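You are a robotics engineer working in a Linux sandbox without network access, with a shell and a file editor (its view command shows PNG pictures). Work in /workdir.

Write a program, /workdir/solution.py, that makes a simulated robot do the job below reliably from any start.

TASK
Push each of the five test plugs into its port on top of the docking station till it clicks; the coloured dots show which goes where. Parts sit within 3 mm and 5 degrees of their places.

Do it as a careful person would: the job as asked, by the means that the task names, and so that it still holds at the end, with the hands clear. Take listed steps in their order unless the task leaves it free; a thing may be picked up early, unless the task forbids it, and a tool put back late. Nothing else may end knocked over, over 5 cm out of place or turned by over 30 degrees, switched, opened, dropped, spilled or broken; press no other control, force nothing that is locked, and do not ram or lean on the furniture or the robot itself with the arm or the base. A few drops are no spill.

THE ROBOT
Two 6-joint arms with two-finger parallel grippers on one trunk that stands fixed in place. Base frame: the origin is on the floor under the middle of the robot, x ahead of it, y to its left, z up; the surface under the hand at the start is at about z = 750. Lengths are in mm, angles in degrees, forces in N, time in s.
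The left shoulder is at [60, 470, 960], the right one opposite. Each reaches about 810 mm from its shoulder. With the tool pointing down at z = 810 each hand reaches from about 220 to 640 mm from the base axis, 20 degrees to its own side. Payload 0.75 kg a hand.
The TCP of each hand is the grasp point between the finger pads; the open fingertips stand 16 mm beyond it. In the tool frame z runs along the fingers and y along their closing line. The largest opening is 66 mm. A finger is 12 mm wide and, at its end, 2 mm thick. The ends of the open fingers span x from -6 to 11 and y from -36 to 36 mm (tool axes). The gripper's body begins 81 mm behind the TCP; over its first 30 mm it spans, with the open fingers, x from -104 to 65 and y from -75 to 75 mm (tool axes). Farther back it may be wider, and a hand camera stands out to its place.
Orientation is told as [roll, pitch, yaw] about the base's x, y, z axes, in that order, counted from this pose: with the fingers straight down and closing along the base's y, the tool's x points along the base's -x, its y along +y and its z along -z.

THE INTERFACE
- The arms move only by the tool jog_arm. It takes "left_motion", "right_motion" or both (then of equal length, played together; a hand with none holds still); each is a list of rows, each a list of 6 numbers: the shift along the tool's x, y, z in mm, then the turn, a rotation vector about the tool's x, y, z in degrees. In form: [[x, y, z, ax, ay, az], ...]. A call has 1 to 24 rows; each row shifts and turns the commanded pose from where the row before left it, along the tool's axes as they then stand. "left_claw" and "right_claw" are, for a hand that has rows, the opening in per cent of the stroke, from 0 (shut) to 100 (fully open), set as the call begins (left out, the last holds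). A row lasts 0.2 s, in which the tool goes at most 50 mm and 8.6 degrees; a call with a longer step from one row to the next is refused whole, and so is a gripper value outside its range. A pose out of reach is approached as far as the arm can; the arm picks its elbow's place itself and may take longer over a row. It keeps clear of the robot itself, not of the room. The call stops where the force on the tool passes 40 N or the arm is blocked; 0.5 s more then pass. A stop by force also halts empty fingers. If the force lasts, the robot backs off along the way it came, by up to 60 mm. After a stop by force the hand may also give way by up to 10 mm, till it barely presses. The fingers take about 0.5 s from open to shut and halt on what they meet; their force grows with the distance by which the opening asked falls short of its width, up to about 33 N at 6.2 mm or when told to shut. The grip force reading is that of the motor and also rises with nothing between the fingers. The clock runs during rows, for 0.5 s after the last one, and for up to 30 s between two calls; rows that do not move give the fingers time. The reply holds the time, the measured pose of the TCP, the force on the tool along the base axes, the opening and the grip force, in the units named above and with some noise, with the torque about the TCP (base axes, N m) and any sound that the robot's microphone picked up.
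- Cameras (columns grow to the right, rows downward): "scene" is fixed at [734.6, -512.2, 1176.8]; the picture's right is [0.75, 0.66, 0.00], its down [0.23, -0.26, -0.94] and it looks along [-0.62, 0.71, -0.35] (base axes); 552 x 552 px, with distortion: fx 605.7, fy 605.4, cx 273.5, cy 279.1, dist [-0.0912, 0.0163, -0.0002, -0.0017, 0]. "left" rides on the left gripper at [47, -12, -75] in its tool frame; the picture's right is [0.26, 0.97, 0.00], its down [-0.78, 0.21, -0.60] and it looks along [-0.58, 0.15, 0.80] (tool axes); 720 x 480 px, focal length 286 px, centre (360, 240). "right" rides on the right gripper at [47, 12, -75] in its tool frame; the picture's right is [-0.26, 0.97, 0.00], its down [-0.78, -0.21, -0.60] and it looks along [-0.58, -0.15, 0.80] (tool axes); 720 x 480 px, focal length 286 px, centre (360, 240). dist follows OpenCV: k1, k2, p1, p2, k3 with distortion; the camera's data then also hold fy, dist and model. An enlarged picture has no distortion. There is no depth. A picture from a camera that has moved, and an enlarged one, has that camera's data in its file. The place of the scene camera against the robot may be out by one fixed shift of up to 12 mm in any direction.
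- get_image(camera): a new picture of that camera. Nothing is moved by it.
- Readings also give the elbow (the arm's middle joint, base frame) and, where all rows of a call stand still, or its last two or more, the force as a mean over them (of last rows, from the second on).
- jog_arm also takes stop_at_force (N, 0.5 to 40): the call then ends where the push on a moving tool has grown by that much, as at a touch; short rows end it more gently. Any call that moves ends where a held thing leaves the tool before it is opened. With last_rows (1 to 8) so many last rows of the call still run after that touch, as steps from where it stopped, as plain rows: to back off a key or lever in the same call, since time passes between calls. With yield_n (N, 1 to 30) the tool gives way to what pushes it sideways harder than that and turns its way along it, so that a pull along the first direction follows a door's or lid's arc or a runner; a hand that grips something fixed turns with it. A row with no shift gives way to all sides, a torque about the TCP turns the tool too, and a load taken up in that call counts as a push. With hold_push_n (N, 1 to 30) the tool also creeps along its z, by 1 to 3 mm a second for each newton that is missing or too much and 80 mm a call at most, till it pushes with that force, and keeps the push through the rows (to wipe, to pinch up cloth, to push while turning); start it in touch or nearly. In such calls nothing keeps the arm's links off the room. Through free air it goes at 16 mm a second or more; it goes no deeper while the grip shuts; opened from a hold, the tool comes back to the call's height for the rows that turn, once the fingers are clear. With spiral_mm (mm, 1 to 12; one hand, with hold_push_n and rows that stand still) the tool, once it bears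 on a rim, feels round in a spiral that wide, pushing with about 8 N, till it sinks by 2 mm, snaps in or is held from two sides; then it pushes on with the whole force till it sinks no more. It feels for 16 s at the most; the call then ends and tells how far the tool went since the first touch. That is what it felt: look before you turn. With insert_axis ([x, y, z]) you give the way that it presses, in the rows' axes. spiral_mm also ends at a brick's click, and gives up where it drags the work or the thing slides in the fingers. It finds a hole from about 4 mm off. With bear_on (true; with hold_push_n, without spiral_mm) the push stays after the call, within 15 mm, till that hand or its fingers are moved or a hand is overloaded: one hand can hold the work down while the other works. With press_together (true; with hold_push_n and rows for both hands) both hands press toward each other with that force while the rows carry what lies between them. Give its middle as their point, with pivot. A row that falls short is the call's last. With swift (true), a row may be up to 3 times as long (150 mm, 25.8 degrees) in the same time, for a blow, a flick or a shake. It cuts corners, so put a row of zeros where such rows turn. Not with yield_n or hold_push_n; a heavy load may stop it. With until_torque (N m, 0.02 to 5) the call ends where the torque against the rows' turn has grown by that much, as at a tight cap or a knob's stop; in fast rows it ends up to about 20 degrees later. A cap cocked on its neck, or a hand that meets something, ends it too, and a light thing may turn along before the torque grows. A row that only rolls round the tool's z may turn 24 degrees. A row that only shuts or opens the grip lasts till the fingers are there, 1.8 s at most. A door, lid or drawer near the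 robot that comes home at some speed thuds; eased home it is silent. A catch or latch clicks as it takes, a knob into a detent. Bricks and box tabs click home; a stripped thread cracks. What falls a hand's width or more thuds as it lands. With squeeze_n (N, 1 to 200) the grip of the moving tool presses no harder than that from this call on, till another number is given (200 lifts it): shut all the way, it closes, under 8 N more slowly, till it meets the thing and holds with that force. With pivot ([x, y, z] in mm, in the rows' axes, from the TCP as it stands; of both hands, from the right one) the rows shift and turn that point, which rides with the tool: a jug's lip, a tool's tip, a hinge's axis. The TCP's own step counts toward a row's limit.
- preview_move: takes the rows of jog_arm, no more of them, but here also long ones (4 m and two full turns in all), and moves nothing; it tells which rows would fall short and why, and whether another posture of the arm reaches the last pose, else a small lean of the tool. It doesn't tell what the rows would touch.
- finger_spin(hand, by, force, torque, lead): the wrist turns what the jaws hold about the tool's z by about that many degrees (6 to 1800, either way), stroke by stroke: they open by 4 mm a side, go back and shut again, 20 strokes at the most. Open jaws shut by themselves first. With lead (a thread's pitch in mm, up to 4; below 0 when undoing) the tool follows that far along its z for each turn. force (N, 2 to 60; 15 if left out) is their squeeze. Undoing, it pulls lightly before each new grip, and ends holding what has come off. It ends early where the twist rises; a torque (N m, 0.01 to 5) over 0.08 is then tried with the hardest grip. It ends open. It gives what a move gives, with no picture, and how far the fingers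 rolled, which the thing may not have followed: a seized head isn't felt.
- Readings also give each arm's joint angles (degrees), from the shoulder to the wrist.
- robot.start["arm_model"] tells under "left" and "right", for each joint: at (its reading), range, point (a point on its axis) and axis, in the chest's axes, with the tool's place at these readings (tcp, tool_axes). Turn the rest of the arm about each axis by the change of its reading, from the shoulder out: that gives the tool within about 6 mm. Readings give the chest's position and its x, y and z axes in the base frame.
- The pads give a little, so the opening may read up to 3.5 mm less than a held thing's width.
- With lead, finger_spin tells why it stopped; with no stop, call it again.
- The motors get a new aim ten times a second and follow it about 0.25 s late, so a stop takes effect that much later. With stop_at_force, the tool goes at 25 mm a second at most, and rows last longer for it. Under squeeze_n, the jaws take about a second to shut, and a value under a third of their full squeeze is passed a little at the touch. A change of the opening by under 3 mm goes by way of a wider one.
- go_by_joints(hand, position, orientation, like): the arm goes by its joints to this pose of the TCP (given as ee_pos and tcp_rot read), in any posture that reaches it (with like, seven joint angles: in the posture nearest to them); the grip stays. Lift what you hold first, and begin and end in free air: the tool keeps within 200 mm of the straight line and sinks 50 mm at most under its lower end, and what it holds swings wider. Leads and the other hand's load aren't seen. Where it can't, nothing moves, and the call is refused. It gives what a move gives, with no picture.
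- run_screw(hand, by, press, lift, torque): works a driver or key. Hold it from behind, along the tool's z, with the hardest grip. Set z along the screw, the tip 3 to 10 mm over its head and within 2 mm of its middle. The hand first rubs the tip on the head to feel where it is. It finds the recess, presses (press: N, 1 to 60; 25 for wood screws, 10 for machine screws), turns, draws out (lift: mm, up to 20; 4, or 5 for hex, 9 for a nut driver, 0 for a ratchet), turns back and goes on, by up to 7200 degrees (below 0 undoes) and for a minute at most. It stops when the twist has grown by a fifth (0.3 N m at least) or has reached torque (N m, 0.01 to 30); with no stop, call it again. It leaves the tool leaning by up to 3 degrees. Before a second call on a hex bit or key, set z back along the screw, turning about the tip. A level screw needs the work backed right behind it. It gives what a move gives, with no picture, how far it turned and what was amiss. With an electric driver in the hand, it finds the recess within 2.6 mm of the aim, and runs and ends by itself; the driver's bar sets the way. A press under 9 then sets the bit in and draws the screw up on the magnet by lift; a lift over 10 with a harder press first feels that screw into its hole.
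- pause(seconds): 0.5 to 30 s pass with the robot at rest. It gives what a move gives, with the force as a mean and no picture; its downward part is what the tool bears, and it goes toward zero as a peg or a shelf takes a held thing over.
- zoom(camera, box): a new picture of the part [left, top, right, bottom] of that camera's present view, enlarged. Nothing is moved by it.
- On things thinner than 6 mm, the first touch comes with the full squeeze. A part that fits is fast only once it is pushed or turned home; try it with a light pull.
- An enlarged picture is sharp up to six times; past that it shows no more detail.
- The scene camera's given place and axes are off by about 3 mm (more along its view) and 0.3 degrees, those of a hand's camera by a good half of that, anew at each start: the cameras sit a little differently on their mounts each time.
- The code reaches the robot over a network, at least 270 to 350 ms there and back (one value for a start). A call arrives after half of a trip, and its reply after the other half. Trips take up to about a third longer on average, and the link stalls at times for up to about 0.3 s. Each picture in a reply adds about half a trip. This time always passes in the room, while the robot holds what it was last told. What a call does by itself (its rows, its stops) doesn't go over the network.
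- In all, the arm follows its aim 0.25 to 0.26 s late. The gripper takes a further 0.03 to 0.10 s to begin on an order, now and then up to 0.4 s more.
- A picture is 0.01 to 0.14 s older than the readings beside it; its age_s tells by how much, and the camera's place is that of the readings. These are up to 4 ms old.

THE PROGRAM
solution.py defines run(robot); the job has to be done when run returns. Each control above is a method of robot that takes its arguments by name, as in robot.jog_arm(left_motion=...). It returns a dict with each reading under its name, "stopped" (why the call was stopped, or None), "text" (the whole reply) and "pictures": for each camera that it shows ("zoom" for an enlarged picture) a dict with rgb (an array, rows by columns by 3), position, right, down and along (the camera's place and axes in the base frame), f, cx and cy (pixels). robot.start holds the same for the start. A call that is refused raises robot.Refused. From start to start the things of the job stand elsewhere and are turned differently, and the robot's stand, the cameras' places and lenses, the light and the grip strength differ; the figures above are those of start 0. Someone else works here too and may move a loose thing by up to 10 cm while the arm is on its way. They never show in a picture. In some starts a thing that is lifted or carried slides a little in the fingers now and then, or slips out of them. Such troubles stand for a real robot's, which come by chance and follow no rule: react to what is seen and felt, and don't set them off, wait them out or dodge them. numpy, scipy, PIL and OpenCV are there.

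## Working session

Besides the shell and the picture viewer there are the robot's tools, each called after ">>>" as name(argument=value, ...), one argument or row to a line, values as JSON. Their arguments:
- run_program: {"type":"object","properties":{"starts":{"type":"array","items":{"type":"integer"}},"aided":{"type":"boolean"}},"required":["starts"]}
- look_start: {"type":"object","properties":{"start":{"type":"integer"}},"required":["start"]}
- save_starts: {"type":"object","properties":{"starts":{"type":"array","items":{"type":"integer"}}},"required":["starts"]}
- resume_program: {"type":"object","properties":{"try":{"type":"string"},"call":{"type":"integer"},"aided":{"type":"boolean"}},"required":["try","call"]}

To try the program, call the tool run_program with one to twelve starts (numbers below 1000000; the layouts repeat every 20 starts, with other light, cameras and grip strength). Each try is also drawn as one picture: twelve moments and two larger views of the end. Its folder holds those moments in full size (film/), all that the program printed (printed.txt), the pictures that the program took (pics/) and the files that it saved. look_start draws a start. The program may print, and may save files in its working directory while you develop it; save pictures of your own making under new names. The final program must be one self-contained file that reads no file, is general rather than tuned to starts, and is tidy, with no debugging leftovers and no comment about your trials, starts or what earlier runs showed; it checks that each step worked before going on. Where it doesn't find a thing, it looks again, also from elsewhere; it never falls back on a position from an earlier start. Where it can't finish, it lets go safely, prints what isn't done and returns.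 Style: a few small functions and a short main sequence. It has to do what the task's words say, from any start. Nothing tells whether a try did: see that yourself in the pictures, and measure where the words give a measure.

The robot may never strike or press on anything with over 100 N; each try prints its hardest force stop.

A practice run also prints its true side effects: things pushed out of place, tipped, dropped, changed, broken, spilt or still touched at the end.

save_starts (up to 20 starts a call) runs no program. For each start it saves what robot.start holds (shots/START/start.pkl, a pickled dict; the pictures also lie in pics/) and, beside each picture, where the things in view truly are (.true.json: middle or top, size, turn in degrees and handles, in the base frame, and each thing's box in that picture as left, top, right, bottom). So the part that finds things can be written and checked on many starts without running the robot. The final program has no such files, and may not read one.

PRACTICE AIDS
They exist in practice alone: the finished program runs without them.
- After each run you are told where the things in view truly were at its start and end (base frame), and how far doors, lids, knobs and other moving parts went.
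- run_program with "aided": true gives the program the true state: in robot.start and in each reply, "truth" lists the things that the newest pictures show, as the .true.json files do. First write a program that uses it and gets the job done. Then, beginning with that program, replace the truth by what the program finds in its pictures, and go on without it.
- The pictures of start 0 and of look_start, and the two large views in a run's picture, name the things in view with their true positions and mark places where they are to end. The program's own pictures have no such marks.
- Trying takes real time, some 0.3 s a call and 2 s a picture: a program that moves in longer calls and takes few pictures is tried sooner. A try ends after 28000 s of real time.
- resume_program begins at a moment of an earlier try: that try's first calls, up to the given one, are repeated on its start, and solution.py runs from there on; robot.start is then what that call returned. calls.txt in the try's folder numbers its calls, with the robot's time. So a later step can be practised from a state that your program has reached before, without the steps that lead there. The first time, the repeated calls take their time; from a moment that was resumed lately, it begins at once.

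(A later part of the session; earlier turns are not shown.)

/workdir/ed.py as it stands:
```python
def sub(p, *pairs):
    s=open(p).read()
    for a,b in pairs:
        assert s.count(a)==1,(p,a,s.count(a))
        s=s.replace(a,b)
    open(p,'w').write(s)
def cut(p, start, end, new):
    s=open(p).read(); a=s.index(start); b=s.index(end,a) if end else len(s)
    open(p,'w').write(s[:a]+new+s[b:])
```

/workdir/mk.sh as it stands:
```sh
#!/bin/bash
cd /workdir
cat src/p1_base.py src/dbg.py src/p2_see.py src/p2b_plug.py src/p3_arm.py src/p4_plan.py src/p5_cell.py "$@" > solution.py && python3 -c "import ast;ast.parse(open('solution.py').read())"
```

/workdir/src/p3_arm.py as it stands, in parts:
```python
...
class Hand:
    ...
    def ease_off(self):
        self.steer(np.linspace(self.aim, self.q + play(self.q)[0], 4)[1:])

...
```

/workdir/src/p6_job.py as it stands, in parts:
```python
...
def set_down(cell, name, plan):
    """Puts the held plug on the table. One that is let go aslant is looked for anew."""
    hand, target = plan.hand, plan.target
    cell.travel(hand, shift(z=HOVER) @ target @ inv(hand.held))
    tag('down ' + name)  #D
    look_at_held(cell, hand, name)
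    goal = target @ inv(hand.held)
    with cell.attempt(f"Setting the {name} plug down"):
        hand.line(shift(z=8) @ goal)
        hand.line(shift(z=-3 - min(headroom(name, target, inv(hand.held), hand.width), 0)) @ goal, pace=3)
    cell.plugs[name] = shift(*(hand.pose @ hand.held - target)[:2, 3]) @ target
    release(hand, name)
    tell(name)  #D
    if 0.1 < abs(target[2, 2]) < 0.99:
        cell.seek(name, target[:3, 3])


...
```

```bash
cd /workdir; python3 sm.py 019_start20 019_start30 019_start33 019_start34 019_start37 019_start38 019_start39 | sed -E 's/ port[0-9]+\(v[0-9]+ [012]\)//g'; python3 t57.py 019 | tail -50
```

```text
##### 019_start20 All five plugs clicked home.
fing83 fing76 cost 3.28 6 
85.6 GREEN l c2 lean45 z836 str558: near(v18 1.23) d2°4mm hig:0.69 las:0.85 <-1,1,860 t1> las:0.90 <2,-2,862 t1> las:0.88 <0,-1,861 t1> FELT -T [2,0,-13] pre:0.77 <0,0,845 t2> !err[0,1,8] 
213.1 BLUE r c1 lean20 z836 str472: near(v32 1.23) d1°2mm hig:0.91 las:0.94 <0,-1,857 t1> las:0.92 <-1,0,857 t2> las:0.92 <1,0,858 t2> FELT -T [1,1,-7] pre1:0.61(v45 1°0mm) <0,0,847 t1> 
339.5 RED l c0 lean20 z836 str556: near(v46 1.14) d1°2mm !err[1,-6,-5] hig:0.90 las:0.90 <-1,-1,861 t1> FELT -T [1,0,-9] pre1:0.85 <0,0,849 t1> 
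426.2 WHITE l c10 lean-90 z756 str412: near(v56 1.19) d0°2mm dow:0.92 
490.5 WHITE r c5 lean55 z836 str273: near(v60 1.16) d5°3mm hig:0.85(v66 6°1mm) las:0.77 <0,1,862 t0> FELT -T [-1,-1,-16] pre:0.79 <-1,0,843 t2> 
606.6 YELLOW r c0 lean10 z836 str466: near(v71 1.07) d0°1mm hig:0.94 las:0.96 <1,3,859 t1> las:0.90 <0,3,858 t1> las:0.93 <2,1,859 t1> FELT -T [1,-2,-8] pre1:0.87 <0,0,846 t2> 
731.0 INSPECT b:0.80/2(v87 t1 z1) <0,0,847 t0> g:0.87/2(v89 t1 z0) <0,0,845 t1> r:0.94/2(v91 t1 z0) <0,0,849 t0> w:0.84/2(v93 t0 z-1) <0,0,843 t0> y:0.89/2(v95 t1 z1) <0,0,846 t2> !err[2,0,-7] END 763.5
##### 019_start30 All five plugs clicked home.
fing67 fing72 cost 7.85 6 
86.2 GREEN r c0 lean10 z836 str473: near(v18 1.00) d3°4mm bet:0.64(v19 1°1mm) off[-1,2,-2] hel:0.59(v20 0°1mm) hig:0.81 las:0.87 <-2,-1,860 t1> las:0.80 <0,-1,861 t0> las:0.77 <0,0,862 t0> FELT -T [0,1,-13] pre:0.75 <0,-1,845 t1> !err[1,0,-7] 
206.5 YELLOW l c1 lean30 z836 str560: near(v32 1.25) d1°5mm hig:0.91 las:0.92 <-1,-1,857 t1> las:0.91 <1,-1,861 t0> FELT -T [0,1,-10] pre:0.80 <0,0,846 t0> !err[0,1,7] 
293.8 BLUE r c1 lean20 z836 str464: near(v44 1.22) d0°2mm hel:0.56(v46 0°3mm) hig:0.87 las:0.83 <1,-1,859 t2> las:0.90 <0,-2,857 t3> las:0.87 <1,-1,858 t2> FELT -T [0,1,-7] pre1:0.48(v57 1°1mm) <0,1,847 t3> !err[2,-1,-7] 
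415.0 RED l c0 lean20 z836 str555: near(v58 1.14) d1°3mm hig:0.88 las:0.96 <-1,-2,860 t0> las:0.91 <0,-2,859 t0> las:0.93 <-1,-3,863 t0> FELT -T [-1,1,-10] pre1:0.88 <-1,0,849 t3> !err[-1,-1,7] 
549.3 WHITE l c11 lean-100 z756 str349: near(v72 1.20) d1°2mm dow:0.87 
611.5 WHITE r c6 lean50 z836 str272: near(v76 1.15) d1°5mm off[2,-2,0] port25(v79 3) hig:0.87 las:0.88 <2,2,863 t1> FELT -T [0,0,-16] pre:0.82 <0,0,843 t2> 
732.6 INSPECT b:0.82/2(v88 t1 z1) <0,0,847 t0> port128(v90 4) g:0.84/2(v90 t1 z0) <0,0,845 t0> port79(v92 4) r:0.94/2(v92 t1 z1) <-1,0,849 t2> w:0.84/2(v94 t0 z-1) <0,0,843 t1> port110(v96 4) y:0.90/2(v96 t0 z0) <0,0,846 t0> !err[1,0,-7] END 765.1
##### 019_start33 All five plugs clicked home.
fing80 fing65 cost 8.71 6 
91.8 BLUE r c5 lean-10 z836 str428: near(v18 1.20) d1°5mm hel:0.88(v20 0°5mm) hig:0.98 las:0.97 <3,-1,858 t1> las:0.95 <2,-1,858 t1> las:0.97 <3,-1,856 t1> FELT -T [1,1,-7] pre:0.89 <1,0,847 t3> 
236.0 YELLOW l c3 lean38 z836 str574: near(v32 1.02) d1°4mm hel:0.57(v34 1°1mm) hig:0.80 las:0.86 <1,0,857 t0> las:0.96 <2,0,859 t0> las:0.87 <2,1,856 t1> FELT -T [-1,0,-8] pre:0.83 <0,0,846 t1> !err[1,-1,9] 
364.2 GREEN r c0 lean20 z836 str535: near(v46 1.08) d1°5mm hel:0.62(v48 1°2mm) hig:0.88 las:0.90 <2,1,861 t0> las:0.89 <1,-1,859 t0> las:0.90 <2,0,860 t0> FELT -T [-2,-1,-13] pre:0.76 <0,-1,844 t1> 
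489.9 WHITE l c11 lean-90 z756 str416: near(v60 1.21) d1°3mm dow:0.87 
557.1 WHITE r c6 lean50 z836 str343: near(v64 -0.15) **FAILED The white plug it did not show where it had been** 
614.2 WHITE l c11 lean-90 z756 str402: near(v67 1.17) d3°4mm off[-2,1,3] dow:0.90 
674.4 WHITE r c6 lean50 z836 str343: near(v71 1.17) d1°3mm hig:0.89 las:0.86 <3,-1,863 t1> las:0.87 <2,0,860 t2> FELT -T [-1,0,-14] pre:0.82 <0,-1,843 t2> 
797.7 RED l c0 lean30 z836 str558: near(v83 1.19) d1°4mm hig:0.89 las:0.84 <3,-2,863 t1> las:0.79 <1,-1,860 t0> FELT -T [0,0,-9] pre1:0.89 <0,0,849 t1> !err[0,0,8] 
923.7 INSPECT b:0.79/2(v97 t1 z1) <0,0,847 t0> g:0.89/2(v99 t1 z0) <0,0,845 t0> r:0.94/2(v101 t1 z0) <0,0,849 t1> w:0.85/2(v103 t0 z-1) <0,0,843 t0> y:0.90/2(v105 t1 z0) <0,0,846 t1> END 955.5
##### 019_start34 All five plugs clicked home.
fing82 fing84 cost 5.36 6 
84.7 GREEN l c3 lean45 z836 str555: near(v18 1.21) d4°5mm hig:0.94 las:0.92 <0,0,860 t2> las:0.96 <1,2,861 t2> las:0.78 <0,-1,859 t2> FELT -T [2,-2,-13] pre:0.78 <0,1,845 t4> 
207.8 BLUE r c0 lean10 z836 str445: near(v32 1.27) d1°2mm hel:0.63(v34 0°1mm) hig:0.96 las:0.99 <2,3,858 t1> las:0.94 <1,3,858 t1> las:0.96 <2,3,858 t1> FELT -T [-1,-2,-7] pre:0.81 <0,-1,847 t2> 
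322.9 YELLOW l c1 lean30 z836 str558: near(v46 1.16) d0°3mm hel:0.52(v48 0°1mm) hig:0.84 las:0.90 <0,-1,858 t0> las:0.86 <0,0,859 t0> FELT -T [1,-1,-8] pre:0.84 <0,1,846 t3> 
435.7 RED l c0 lean20 z836 str553: near(v58 1.15) d1°4mm hig:0.90 las:0.80 <0,1,860 t0> las:0.86 <0,1,862 t0> las:0.81 <0,1,861 t0> FELT -T [1,-2,-8] pre1:0.85 <0,0,849 t1> 
545.8 WHITE l c12 lean70 z756 str463: near(v72 1.15) d0°5mm dow:0.75 
612.4 WHITE r c7 lean50 z836 str314: near(v76 1.14) d0°6mm hig:0.82 las:0.77 <1,0,861 t1> FELT -T [0,0,-15] pre:0.84 <-1,-1,843 t1> 
737.2 INSPECT b:0.79/2(v88 t1 z1) <0,-1,847 t0> g:0.88/2(v90 t2 z0) <0,0,845 t2> r:0.94/2(v92 t1 z0) <0,0,849 t1> w:0.86/2(v94 t1 z-1) <-1,-1,843 t1> y:0.91/2(v96 t0 z1) <0,-1,846 t0> END 769.6
##### 019_start37 All five plugs clicked home.
fing75 fing80 far white(v13 0.41) far white(v14 0.11) far white(v15 0.33) cost 4.38 6 
92.5 YELLOW r c0 lean10 z836 str459: near(v21 1.18) d0°2mm hig:0.90 las:0.98 <2,1,859 t0> FELT -T [-1,0,-9] pre:0.86 <0,0,846 t1> 
183.1 BLUE r c1 lean20 z836 str377: near(v31 1.21) d0°2mm hel:0.61(v33 0°2mm) hig:0.65 las:0.89 <2,2,859 t1> FELT -T [-2,0,-6] pre:0.78 <0,0,847 t2> 
282.0 GREEN l c3 lean38 z836 str575: near(v41 1.17) d3°1mm hel:0.46(v43 0°2mm) hig:0.79 las:0.75 <1,2,857 t1> las:0.72 <0,0,861 t2> las:0.75 <0,0,862 t1> FELT -T [0,-1,-13] pre:0.70 <0,1,845 t2> !err[1,0,10] 
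393.3 WHITE r c10 lean-90 z756 str494: near(v55 1.23) d0°3mm dow:0.80 
452.2 WHITE r c4 lean50 z836 str314: near(v59 1.12) d0°3mm hig:0.86 las:0.83 <1,1,861 t1> FELT -T [-1,0,-15] pre:0.85 <0,-1,843 t2> 
548.4 RED l c0 lean20 z836 str551: near(v69 1.12) d0°1mm hig:0.92 las:0.94 <0,-1,863 t1> FELT -T [-1,-1,-9] pre1:0.84 <0,0,849 t1> 
660.8 INSPECT b:0.80/2(v81 t1 z1) <0,0,847 t0> g:0.85/2(v83 t2 z0) <0,0,845 t1> r:0.94/2(v85 t1 z0) <0,0,849 t1> w:0.80/2(v87 t0 z-1) <0,0,843 t0> y:0.90/2(v89 t1 z0) <0,0,846 t0> !err[1,-1,-7] END 693.0
##### 019_start38 All five plugs clicked home.
fing81 fing61 far white(v13 0.18) far white(v14 0.10) far white(v15 0.38) far white(v18 0.49) far white(v19 0.18) cost 9.5 6 
97.0 GREEN r c3 lean30 z836 str549: near(v23 1.17) d0°4mm hig:0.93 las:0.90 <1,2,859 t1> las:0.91 <2,2,860 t0> las:0.82 <2,1,859 t0> FELT -T [-1,-1,-12] pre:0.74 <0,0,844 t0> 
200.6 BLUE l c3 lean45 z836 str557: near(v37 1.21) d2°3mm hel:0.49(v39 1°1mm) hig:0.70(v42 2°4mm) las:0.67 <0,0,857 t1> FELT -T [0,-2,-7] pre:0.67 <0,0,847 t1> !err[-1,-1,7] 
303.2 YELLOW l c0 lean20 z836 str553: near(v47 1.15) d1°2mm hel:0.63(v49 0°2mm) hig:0.92 las:0.91 <1,0,858 t1> FELT -T [0,-1,-9] pre:0.84 <0,0,846 t2> 
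376.3 WHITE l c20 lean-90 z756 str402: near(v57 1.17) d0°5mm dow:0.83 
444.8 WHITE r c8 lean55 z836 str310: near(v61 1.15) d6°5mm !err[3,3,6] port8(v64 6) hig:0.81(v69 7°2mm) las:0.81 <2,0,860 t0> FELT -T [-1,0,-14] pre:0.79 <0,-1,843 t2> 
571.2 RED l c0 lean20 z836 str516: near(v74 1.00) d1°1mm hel:0.64(v76 0°2mm) hig:0.89 las:0.86 <2,0,860 t0> las:0.93 <1,0,863 t0> las:0.86 <0,0,862 t0> FELT -T [1,-1,-9] pre1:0.86 <0,0,849 t2> 
715.5 INSPECT b:0.79/2(v90 t1 z1) <0,-1,847 t0> g:0.83/2(v92 t1 z0) <0,0,844 t0> r:0.94/2(v94 t1 z0) <0,0,849 t1> w:0.86/2(v96 t0 z-1) <0,0,843 t0> y:0.90/2(v98 t1 z0) <0,0,846 t1> END 751.5
##### 019_start39 All five plugs clicked home.
fing68 fing78 cost 3.37 6 
85.0 GREEN l c6 lean50 z836 str581: near(v18 1.32) d1°5mm hig:0.86 las:0.80(v25 5°1mm) <-1,-1,863 t2> las:0.85(v27 5°1mm) <0,0,860 t4> las:0.87 <0,1,860 t3> FELT -T [2,-2,-12] pre:0.67 <0,0,845 t5> PUSH14 T [1,0,-13] pre:0.67 <1,0,845 t1> !err[0,-1,8] 
209.9 WHITE l c7 lean50 z836 str570: near(v34 -0.10) **FAILED The white plug it did not show where it had been** 
240.7 WHITE l c10 lean-90 z756 str368: near(v37 1.17) d0°1mm dow:0.85 
298.3 WHITE l c6 lean50 z836 str570: near(v41 1.17) d1°3mm hig:0.76 las:0.74 <0,-1,861 t1> FELT -T [2,-1,-15] pre:0.79 <1,0,843 t1> !err[0,-1,8] 
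389.2 BLUE l c3 lean45 z836 str555: near(v51 1.18) d2°1mm hig:0.69 las:0.73 <1,1,855 t1> las:0.72 <0,1,857 t2> las:0.75 <-1,0,855 t2> FELT -T [1,-3,-7] pre:0.74 <0,0,847 t3> PUSH14 T [0,1,-6] pre:0.76 <-1,1,847 t1> 
507.5 YELLOW l c2 lean20 z836 str551: near(v67 1.23) d0°2mm hig:0.86 las:0.88 <-1,1,858 t1> las:0.84 <-1,0,857 t1> las:0.89 <-1,0,859 t1> FELT -T [1,-1,-8] pre:0.81 <-1,0,846 t3> 
620.1 RED l c0 lean20 z836 str516: near(v81 1.18) d1°1mm hig:0.88 las:0.89 <1,1,862 t1> port76(v90 4) las:0.91 <0,-1,863 t0> FELT -T [1,-1,-9] pre1:0.85 <0,0,849 t1> 
734.1 INSPECT b:0.79/2(v95 t2 z2) <0,0,847 t1> g:0.84/2(v97 t2 z0) <0,0,845 t1> r:0.93/2(v99 t0 z0) <0,0,849 t1> w:0.85/2(v101 t0 z-1) <0,0,843 t0> y:0.88/2(v103 t1 z1) <0,0,846 t1> !err[1,-2,-7] END 767.2
white  start20 r lean 55 st270 miss [ 0.4  1.2  4.4] last [-1.9  0.1 -8.6] F [ 1  2  3] touch [ -1.5  -0.9 -10.2] went [-0.5 -0.3 -4.8] S C
white  start30 r lean 50 st277 miss [ 0.8  1.8  4.8] last [-1.3 -1.8 -7.7] F [ 1  1  4] touch [ -0.4  -0.8 -10.4] went [-0.3 -0.3 -4.6] S C
white  start33 r lean 50 st341 miss [ 1.2  0.0  1.8] last [-0.6 -3.3 -9.6] F [ 0  1  4] touch [ 0.7 -1.6 -2.7] went [ -1.3   0.5 -12.5] S C
white  start34 r lean 50 st314 miss [ 0.5  0.3  2.8] last [-0.1 -2.3 -7.2] F [ 0  1  5] touch [-0.6 -0.6 -9.9] went [-0.7 -0.5 -5.0] S C
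white  start37 r lean 50 st316 miss [ 0.3  1.3  3.3] last [-0.4 -0.7 -5.4] F [ 1  2  4] touch [ -0.8  -0.1 -10.1] went [-0.6 -0.3 -5.0] S C
white  start38 r lean 55 st308 miss [ 1.3  0.6  1.8] last [-0.6 -1.2 -8.6] F [ 2  3  4] touch [ 0.2  0.2 -2.9] went [ -1.5  -0.5 -12.3] S C
white  start39 l lean 50 st571 miss [-0.5 -0.4  3.0] last [ 0.1 -0.2 -6.9] F [ 1 -3  4] touch [ -0.2  -0.0 -10.6] went [ 0.2 -0.1 -4.9] S C
blue   start30 r lean 20 st474 miss [ 0.6 -1.3  4.4] last [ -1.9  -2.7 -10.7] F [ 1  2  4] touch [-0.3 -2.5 -0.7] went [-0.5  2.6 -5.9] S C
blue   start33 r lean-10 st436 miss [ 2.3 -1.4  1.6] last [-2.8 -2.2 -9.6] F [ 2  2  4] touch [ 1.8 -2.0 -1.4] went [ 0.1  2.3 -6.1] S C
35 touch xy rms, last up nan 0 last down 0.8324250287992518 z -4.85228571428572 3.1376042595897857/workdir/t57.py:22: RuntimeWarning: Mean of empty slice
  print(len(rows),'touch xy rms, last up',np.sqrt(np.nanmean(T[up,:2]**2)),up.sum(),'last down',np.sqrt(np.nanmean(T[~up,:2]**2)),'z',np.nanmean(T[:,2]),np.nanstd(T[:,2]))
```

```bash
cd /workdir; grep -n -i -E "force|stopp" runs/019_start30/dbg.txt | head; grep -n -E "TRUTH|PLAN|FAILED|==" runs/019_start33/dbg.txt | awk '$2>485 && $2<680 || $1 ~ /:[0-9]/' | grep -A22 "PLAN white" | head -50; grep -E "TRUTH|PLAN|FAILED|==" runs/019_start39/dbg.txt | grep -A10 "PLAN white" | head -24
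```

```text
253: 188.0       jog r 2 {'hold_push_n': 10, 'spiral_mm': 3, 'insert_axis': [-0.01555837983658012, -0.16442936294880972, 0.9862661520224799]} [ 352.08 -148.28  864.21] F [-2.1 -3.9 -2.4] w 13.1 stopped in row 2 (right hand): it sank and bears again, or is held from two sides; the commanded pose is now the measured one the right tool went since the first touch: [-0.2, -0.3, -5.8] | heard: snap
384: 279.5       jog l 2 {'hold_push_n': 10, 'spiral_mm': 3, 'insert_axis': [0.6231927556979394, -0.07482775283585316, 0.7784803225827706]} [ 353.62 -100.07  861.33] F [-8.  10.5 -3.6] w 10.7 stopped in row 2 (left hand): it sank and bears again, or is held from two sides; the commanded pose is now the measured one the left tool went since the first touch: [-0.4, 0.7, -4.8] | heard: snap
545: 393.9       jog r 2 {'hold_push_n': 10, 'spiral_mm': 3, 'insert_axis': [0.2190302784004811, -0.15024512710927854, 0.9640809830865774]} [ 352.05 -184.37  858.95] F [-1.2  0.1  2.8] w 6.9 stopped in row 2 (right hand): it sank and bears again, or is held from two sides; the commanded pose is now the measured one the right tool went since the first touch: [-0.5, 2.6, -5.9] | heard: snap
748: 530.2       jog l 2 {'hold_push_n': 10, 'spiral_mm': 3, 'insert_axis': [0.481454018262518, -0.07876071414665513, 0.8729254194485003]} [352.33 -59.5  867.99] F [-3.6  4.8 -3.4] w 7.7 stopped in row 2 (left hand): it sank and bears again, or is held from two sides; the commanded pose is now the measured one the left tool went since the first touch: [-1.1, 2.1, -8.8] | heard: snap
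819: 608.1       jog l 5 {'left_claw': 22.727272727272727} [280.84 161.46 767.54] F [-2.7  2.6  5.2] w 15.3 stopped in row 1 (left hand): the force on the tool passed its limit at 40 N (the readings are from after the stop); the commanded pose is now the measured one stops so far: 1, the hardest at 40 N
915: 691.4       jog r 2 {'hold_push_n': 10, 'spiral_mm': 3, 'insert_axis': [0.8569639959075397, -0.24334767085912365, 0.45430678269379504]} [ 343.51 -233.97  858.75] F [-0.6 -1.4  0.4] w 9.6 stopped in row 2 (right hand): it sank and bears again, or is held from two sides; the commanded pose is now the measured one the right tool went since the first touch: [-0.3, -0.3, -4.6] | heard: snap | stops so far: 1, the hardest at 40 N
636: 489.9 PLAN white left 10.57 open 31.0 lean -90.0 [336.08 164.92 755.5 ] stretch 416.24
648: 518.8 == near white
651: 518.8    TRUTH [([349.0, 140.0, 755.0], 10.0, 90)] dock [[410.0, -145.0, 797.0]]
658: 524.3 == between white
672: 536.6 == held white
676: 536.6    TRUTH [([349.0, 141.0, 786.0], 10.0, 90)] dock [[410.0, -145.0, 797.0]]
683: 546.2 == down white
687: 546.2    TRUTH [([334.0, 160.0, 782.0], -30.0, 92)] dock [[410.0, -145.0, 797.0]]
696: 557.1    TRUTH [([337.0, 155.0, 756.0], -31.0, 90)] dock [[410.0, -145.0, 797.0]]
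697: 557.1 PLAN white right 6.44 open 31.0 lean 50.0 [ 409.62 -232.93  836.  ] stretch 342.66
710: 585.7 == near white
717: 585.7    TRUTH [([303.0, 117.0, 756.0], -31.0, 90)] dock [[410.0, -145.0, 797.0]]
727: 614.2 == scan
730: 614.2 == far white
733: 614.2    TRUTH [([294.0, 115.0, 756.0], -33.0, 90)] dock [[410.0, -145.0, 797.0]]
734: 614.2 FAILED The white plug it did not show where it had been
735: 614.2 PLAN white left 10.9 open 31.0 lean -90.0 [305.58 166.02 755.5 ] stretch 402.23
741: 637.2 == near white
744: 637.2    TRUTH [([294.0, 115.0, 756.0], -33.0, 90)] dock [[410.0, -145.0, 797.0]]
751: 642.4 == between white
765: 654.3 == held white
769: 654.3    TRUTH [([293.0, 116.0, 787.0], -29.0, 90)] dock [[410.0, -145.0, 797.0]]
776: 663.4 == down white
780: 663.4    TRUTH [([305.0, 157.0, 782.0], -21.0, 93)] dock [[410.0, -145.0, 797.0]]
789: 674.4    TRUTH [([307.0, 157.0, 755.0], -2.0, 90)] dock [[410.0, -145.0, 797.0]]
790: 674.4 PLAN white right 6.49 open 31.0 lean 50.0 [ 409.62 -232.93  836.  ] stretch 342.66
 209.9 PLAN white left 6.85 open 31.0 lean 50.0 [ 355.42 -184.3   836.  ] stretch 570.32
 223.4 == near white
 223.4    TRUTH [([402.0, 198.0, 756.0], 26.0, 90)] dock [[360.0, -96.0, 797.0]]
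 240.7 == scan
 240.7 == far white
 240.7    TRUTH [([392.0, 200.0, 756.0], 27.0, 90)] dock [[360.0, -96.0, 797.0]]
 240.7 FAILED The white plug it did not show where it had been
 240.7 PLAN white left 10.26 open 31.0 lean -90.0 [272.97 176.39 755.5 ] stretch 368.35
 258.8 == near white
 258.8    TRUTH [([392.0, 200.0, 756.0], 27.0, 90)] dock [[360.0, -96.0, 797.0]]
 264.4 == between white
 275.9 == held white
 275.9    TRUTH [([394.0, 200.0, 786.0], 34.0, 91)] dock [[360.0, -96.0, 797.0]]
 287.8 == down white
 287.8    TRUTH [([284.0, 178.0, 787.0], -55.0, 92)] dock [[360.0, -96.0, 797.0]]
 298.3    TRUTH [([283.0, 176.0, 755.0], -74.0, 90)] dock [[360.0, -96.0, 797.0]]
 298.3 PLAN white left 6.17 open 31.0 lean 50.0 [ 355.42 -184.3   836.  ] stretch 570.3
 314.7 == near white
 314.7    TRUTH [([283.0, 176.0, 755.0], -74.0, 90)] dock [[360.0, -96.0, 797.0]]
 320.8 == between white
 332.8 == held white
 332.8    TRUTH [([283.0, 177.0, 786.0], -75.0, 90)] dock [[360.0, -96.0, 797.0]]
 343.3 == over white
 350.4 == high white
```

```bash
cd /workdir; grep -n -i "stop" runs/019_start30/calls.txt | head; head -5 runs/019_start30/calls.txt; ls runs/019_start30 | grep -v view
```

```text
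1 0.2 s zoom
2 0.8 s zoom
3 5.9 s jog_arm
4 8.4 s jog_arm
5 8.7 s get_image
calls.txt
dbg.txt
film
film.png
pics
printed.txt
solution.py
```

```bash
cd /workdir; sed -n 796,826p runs/019_start30/dbg.txt | cut -c1-260; echo; sed -n 768,790p runs/019_start33/dbg.txt | cut -c1-220
```

```text
 590.0       jog l 4 {'left_claw': 0.0} [473.41  92.63 768.91] F [ 1.2 -0.1 -0.1] w 9.5  
 592.3       jog l 7  [475.53  90.47 802.29] F [ 7.1 -5.3 -5.5] w 9.5  
 592.3       follow left xyz [ 2.26 -2.08  3.37] stretch 529.24
 592.3 == held white
 592.3    [view 74 left f=652]
 592.3    refit white 0.72 1 [ 0.03  2.19 -0.32  1.08 -0.08 -0.14]
 592.3    HELD white 0.72 1 [ 0.03  2.19 -0.32  1.08 -0.08 -0.14]
 592.3    TRUTH [([483.0, 88.0, 790.0], 26.0, 90)] dock [[360.0, -145.0, 797.0]]
 595.8       jog l 9  [473.92  93.08 924.65] F [-0.7  0.8 -5.8] w 9.5  
 595.8       follow left xyz [-0.17  2.42 -4.11] stretch 552.04
 600.2       jog l 18  [279.01 165.25 928.79] F [ 8.3 -9.  -0.3] w 9.5  
 600.2       follow left xyz [-0.15  0.25 -1.22] stretch 391.13
 603.0       jog l 10  [280.26 164.32 798.07] F [ 2.1 -0.4  3.9] w 9.5  
 603.0       follow left xyz [ 1.01 -0.57  1.31] stretch 356.39
 603.0 == down white
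 603.0    [view 75 left f=643]
 603.0    refit white 0.87 1 [ 0.01  1.92 -0.15  0.32 -0.09 -0.27]
 603.0    HELD white 0.87 1 [ 0.01  1.92 -0.15  0.32 -0.09 -0.27]
 603.0    TRUTH [([285.0, 156.0, 786.0], 1.0, 93)] dock [[360.0, -145.0, 797.0]]
 605.3       jog l 3  [277.39 165.97 774.22] F [-5.1  7.2  3.8] w 9.5  
 605.3       follow left xyz [-1.84  1.02 -0.09] stretch 359.48
 606.9       jog l 4  [280.57 162.32 767.91] F [-4.   7.2 13.3] w 9.6  
 606.9       follow left xyz [ 1.41 -2.54  4.61] stretch 361.17
 608.1       jog l 5 {'left_claw': 22.727272727272727} [280.84 161.46 767.54] F [-2.7  2.6  5.2] w 15.3 stopped in row 1 (left hand): the force on the tool passed its limit at 40 N (the readings are from after the stop); the commanded pose is now the measured 
 609.5       jog l 3 {'left_claw': 33.333333333333336} [281.85 162.06 767.73] F [0.1 1.7 0.9] w 21.8  stops so far: 1, the hardest at 40 N
 611.5       jog l 6  [281.97 161.25 800.55] F [-0.9  0.3 -7.7] w 21.8  stops so far: 1, the hardest at 40 N
 611.5       follow left xyz [ 0.25 -0.88  2.86] stretch 362.53
 611.5    TRUTH [([285.0, 154.0, 755.0], 0.0, 90)] dock [[360.0, -145.0, 797.0]]
 611.5 PLAN white right 5.86 open 31.0 lean 50.0 [ 352.58 -234.34  836.  ] stretch 272.5
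 613.0       jog r 1 {'right_claw': 46.96969696969697} [ 330.69 -399.02 1020.25] F [ 0.2  0.  -0.5] w 30.9  stops so far: 1, the hardest at 40 N
 615.6       jog l 9  [281.64 161.4  921.49] F [-0.4 -0.3 -6.7] w 21.8  stops so far: 1, the hardest at 40 N

 654.3    HELD white 0.83 1 [-0.01 -0.21 -0.12 -0.85 -0.45 -0.18]
 654.3    TRUTH [([293.0, 116.0, 787.0], -29.0, 90)] dock [[410.0, -145.0, 797.0]]
 657.8       jog l 9  [287.27 113.24 920.36] F [-0.6  1.8 -5.9] w 9.5  
 657.8       follow left xyz [-1.32  1.2  -3.73] stretch 449.11
 660.4       jog l 8  [307.54 151.96 931.56] F [  6.3 -10.5  -0.2] w 9.5  
 660.4       follow left xyz [ 2.19 -1.16  1.56] stretch 437.19
 663.4       jog l 11  [303.3  152.67 793.76] F [ 2.8 -3.2  4.1] w 9.5  
 663.4       follow left xyz [-1.95 -0.5   0.07] stretch 401.43
 663.4 == down white
 663.4    [view 70 left f=671]
 663.4    refit white 0.9 1 [-0.01 -0.14 -0.23  0.02  0.05 -0.08]
 663.4    HELD white 0.9 1 [-0.01 -0.14 -0.23  0.02  0.05 -0.08]
 663.4    TRUTH [([305.0, 157.0, 782.0], -21.0, 93)] dock [[410.0, -145.0, 797.0]]
 665.7       jog l 3  [307.15 154.9  772.1 ] F [ 0.2 -1.7  3.3] w 9.5  
 665.7       follow left xyz [1.93 1.73 0.47] stretch 400.6
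 667.4       jog l 4  [305.94 153.04 767.72] F [ 1.   0.7 13.9] w 9.5  
 667.4       follow left xyz [ 0.8  -0.21  4.77] stretch 399.99
 670.8       jog l 5 {'left_claw': 22.727272727272727} [305.48 152.13 767.85] F [-0.4  0.9  0.5] w 14.6  
 672.3       jog l 3 {'left_claw': 33.333333333333336} [306.5  151.78 767.64] F [ 2.1 -2.9  0. ] w 21.5  
 674.4       jog l 6  [305.05 152.56 793.55] F [-1.4  3.2 -7. ] w 21.5  
 674.4       follow left xyz [-1.61  0.82 -4.14] stretch 400.65
 674.4    TRUTH [([307.0, 157.0, 755.0], -2.0, 90)] dock [[410.0, -145.0, 797.0]]
 674.4 PLAN white right 6.49 open 31.0 lean 50.0 [ 409.62 -232.93  836.  ] stretch 342.66
```

```bash
cd /workdir; grep -h -o -E "stopped in row [0-9]+ \((left|right) hand\): [a-z ,]+" runs/*/dbg.txt | sed -E 's/.*hand\): //' | sort | uniq -c; grep -h -o -E "heard: [a-z ,]+" runs/*/dbg.txt | sort | uniq -c; grep -l -E "thud" runs/*/dbg.txt; grep -h -E "slid|slip" runs/*/printed.txt | sort | uniq -c
```

```text
    160 it sank and bears again, or is held from two sides
      2 the arm was blocked
     30 the force on the tool passed its limit at 
      4 the held thing left the tool
      1 heard: pop 
    137 heard: snap
     13 heard: snap 
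      8 The blue plug: it has slid in the fingers.
      6 The white plug: it has slid in the fingers.
      1 [{'name': 'red usb test plug', 'centre': [421.0, 27.0, 784.0], 'size': [18.0, 9.0, 43.0], 'yaw': 1.0, 'tilt': 0, 'foot_top_z': [763.0, 806.0]}, {'name': 'yellow video test plug', 'centre': [241.0, 34.0, 768.0], 'size': [21.0, 12.0, 37.0], 'yaw': -62.0, 'tilt': 0, 'foot_top_z': [750.0, 787.0]}, {'name': 'green network test plug', 'centre': [481.0, 89.0, 771.0], 'size': [15.0, 14.0, 43.0], 'yaw': 102.0, 'tilt': 0, 'foot_top_z': [750.0, 793.0]}, {'name': 'blue charging test plug', 'centre': [341.0, 27.0, 783.0], 'size': [14.0, 8.0, 34.0], 'yaw': 1.0, 'tilt': 0, 'foot_top_z': [765.0, 800.0]}, {'name': 'white audio test plug', 'centre': [331.0, 192.0, 755.0], 'size': [11.0, 11.0, 42.0], 'yaw': 160.0, 'tilt': 90, 'foot_top_z': [750.0, 761.0]}, {'name': 'docking station', 'centre': [360.0, -145.0, 797.0], 'size': [250.0, 30.0, 78.0], 'yaw': -90.0, 'tilt': 0, 'foot_top_z': [758.0, 836.0]}, {'name': 'test plug rack', 'centre': [381.0, 27.0, 761.0], 'size': [200.0, 52.0, 22.0], 'yaw': 1.0, 'tilt': 0, 'foot_top_z': [750.0, 772.0]}, {'name': 'kitchen scale tare button', 'centre': [584.0, -240.0, 769.0], 'handles': [[584.0, -240.0, 771.0]], 'moves': 'slides', 'axis': [0.0, 0.0, -1.0], 'now': -0.0, 'shut_open': [0.0, 2.0]}, {'name': 'microfibre cloth', 'centre': [613.0, 88.0, 753.0], 'corners': [[708.0, 10.0, 753.0], [689.0, 186.0, 753.0], [512.0, 168.0, 753.0], [532.0, -8.0, 753.0]], 'top_z': 755.0}, {'name': 'kitchen scale', 'centre': [670.0, -185.0, 759.0], 'size': [170.0, 220.0, 18.0], 'yaw': -90.0, 'tilt': 0, 'foot_top_z': [750.0, 768.0]}, {'name': 'laptop bottom cover', 'centre': [610.0, 393.0, 752.0], 'size': [309.0, 217.0, 4.0], 'yaw': -95.0, 'tilt': 0, 'foot_top_z':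 [750.0, 754.0]}]
```

```bash
cd /workdir; grep -B6 -A8 "held thing left" runs/*/dbg.txt | cut -c1-230 | head -90
```

```text
runs/014_start11/dbg.txt-1007.2    miss [ 0.06 -0.38 -0.35] [-0.17  0.2  -0.19]
runs/014_start11/dbg.txt-1007.2 == last white
runs/014_start11/dbg.txt-1007.2    [view 97 right f=702]
runs/014_start11/dbg.txt-1007.2    TRUTH [([456.0, -193.0, 860.0], 100.0, 15)] dock [[460.0, -106.0, 797.0]]
runs/014_start11/dbg.txt-1026.2       jog r 2 {'hold_push_n': 10, 'spiral_mm': 4, 'insert_axis': [0.9416495897443173, -0.24387142593453742, 0.23199736581913263]} [ 432.06 -191.47  865.08] F [17.3 12.7  5.5] w 9.7  the right tool w
runs/014_start11/dbg.txt-1026.2    FELT white False False [-5.32 -2.14 -7.79] [ 0.79 -3.14  0.04]
runs/014_start11/dbg.txt:1029.0       jog r 9  [ 417.09 -207.81  819.74] F [-0.9 -2.1 -0.9] w 0.0 stopped in row 9 (right hand): the held thing left the tool; the commanded pose is now the measured one stops so far: 8, the hardest
runs/014_start11/dbg.txt:1029.0 FAILED white stopped in row 9 (right hand): the held thing left the tool; the commanded pose is now the measured one
runs/014_start11/dbg.txt-1030.4       jog r 3 {'right_claw': 0.0} [ 417.19 -207.61  819.94] F [ 0.2 -0.9 -0.8] w 0.0  stops so far: 8, the hardest at 42 N
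runs/014_start11/dbg.txt-1033.0       jog r 8  [ 416.59 -207.94  937.22] F [-0.7 -1.6 -5.9] w 0.0  stops so far: 8, the hardest at 42 N
runs/014_start11/dbg.txt-1033.0       follow right xyz [-0.62 -0.31  5.39] stretch 364.89
runs/014_start11/dbg.txt-1038.4       jog r 22  [ 357.11 -206.94 1025.38] F [-0.3  0.  -7.4] w 0.0  stops so far: 8, the hardest at 42 N
runs/014_start11/dbg.txt-1038.4       follow right xyz [-0.1   0.63 -4.68] stretch 480.0
runs/014_start11/dbg.txt-1040.3       jog r 3 {'right_claw': 100.0} [ 357.1  -206.84 1028.27] F [-2.1 -0.9 -6.2] w 65.8  stops so far: 8, the hardest at 42 N
runs/014_start11/dbg.txt-1040.3 == scan
runs/014_start11/dbg.txt-1040.3    [view 98 right f=285]
--
runs/014_start15/dbg.txt- 773.1       jog r 2  [473.26  15.01 781.51] F [2.8 2.9 3.8] w 42.0  
runs/014_start15/dbg.txt- 773.1       follow right xyz [1.5  0.63 0.63] stretch 531.88
runs/014_start15/dbg.txt- 773.1    miss [-1.56 -0.65 -0.62] [-0.17  0.27  0.05]
runs/014_start15/dbg.txt- 773.1    grasp off [-1.59 -0.74  0.09] headroom 4.84
runs/014_start15/dbg.txt- 774.9       jog r 3 {'right_claw': 24.242424242424242} [473.05  15.77 781.13] F [4.4 4.3 5.7] w 16.9  
runs/014_start15/dbg.txt- 776.9       jog r 4 {'right_claw': 0.0} [473.91  16.21 781.93] F [4.4 4.6 6.1] w 8.6  
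runs/014_start15/dbg.txt: 778.3       jog r 7  [474.78  15.79 790.56] F [1.7 0.3 1.4] w 0.2 stopped in row 3 (right hand): the held thing left the tool; the commanded pose is now the measured one 
runs/014_start15/dbg.txt: 778.3 FAILED white stopped in row 3 (right hand): the held thing left the tool; the commanded pose is now the measured one
runs/014_start15/dbg.txt- 779.8       jog r 3 {'right_claw': 0.0} [474.78  15.79 790.56] F [-2.3 -3.1  2. ] w 0.2  
runs/014_start15/dbg.txt- 782.7       jog r 10  [472.85  15.58 930.7 ] F [-1.9 -0.9 -7.2] w 0.2  
runs/014_start15/dbg.txt- 782.7       follow right xyz [-1.89 -0.19  0.18] stretch 543.51
runs/014_start15/dbg.txt- 788.5       jog r 24  [ 332.55 -399.02 1017.42] F [10.3  3.6  2. ] w 0.2  
runs/014_start15/dbg.txt- 788.5       follow right xyz [ 2.61  0.9  -2.62] stretch 382.93
runs/014_start15/dbg.txt- 794.2       jog l 24  [ 404.73   80.5  1040.79] F [-14.9  17.4  -9.9] w 65.9  
runs/014_start15/dbg.txt- 796.3       jog l 6  [ 389.47   47.49 1030.65] F [-13.8  18.7  -9.3] w 65.9  
runs/014_start15/dbg.txt- 796.3       follow left xyz [-0.05 -0.6   0.7 ] stretch 600.32
```

```bash
cd /workdir; python3 - <<'E'
from ed import sub
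sub('src/p6_job.py',("""hand.width), 0)) @ goal, pace=3)
""","""hand.width), 0)) @ goal, pace=3)
        hand.ease_off()
"""))
E
./mk.sh src/p6_job.py
```

```text
(no output)
```

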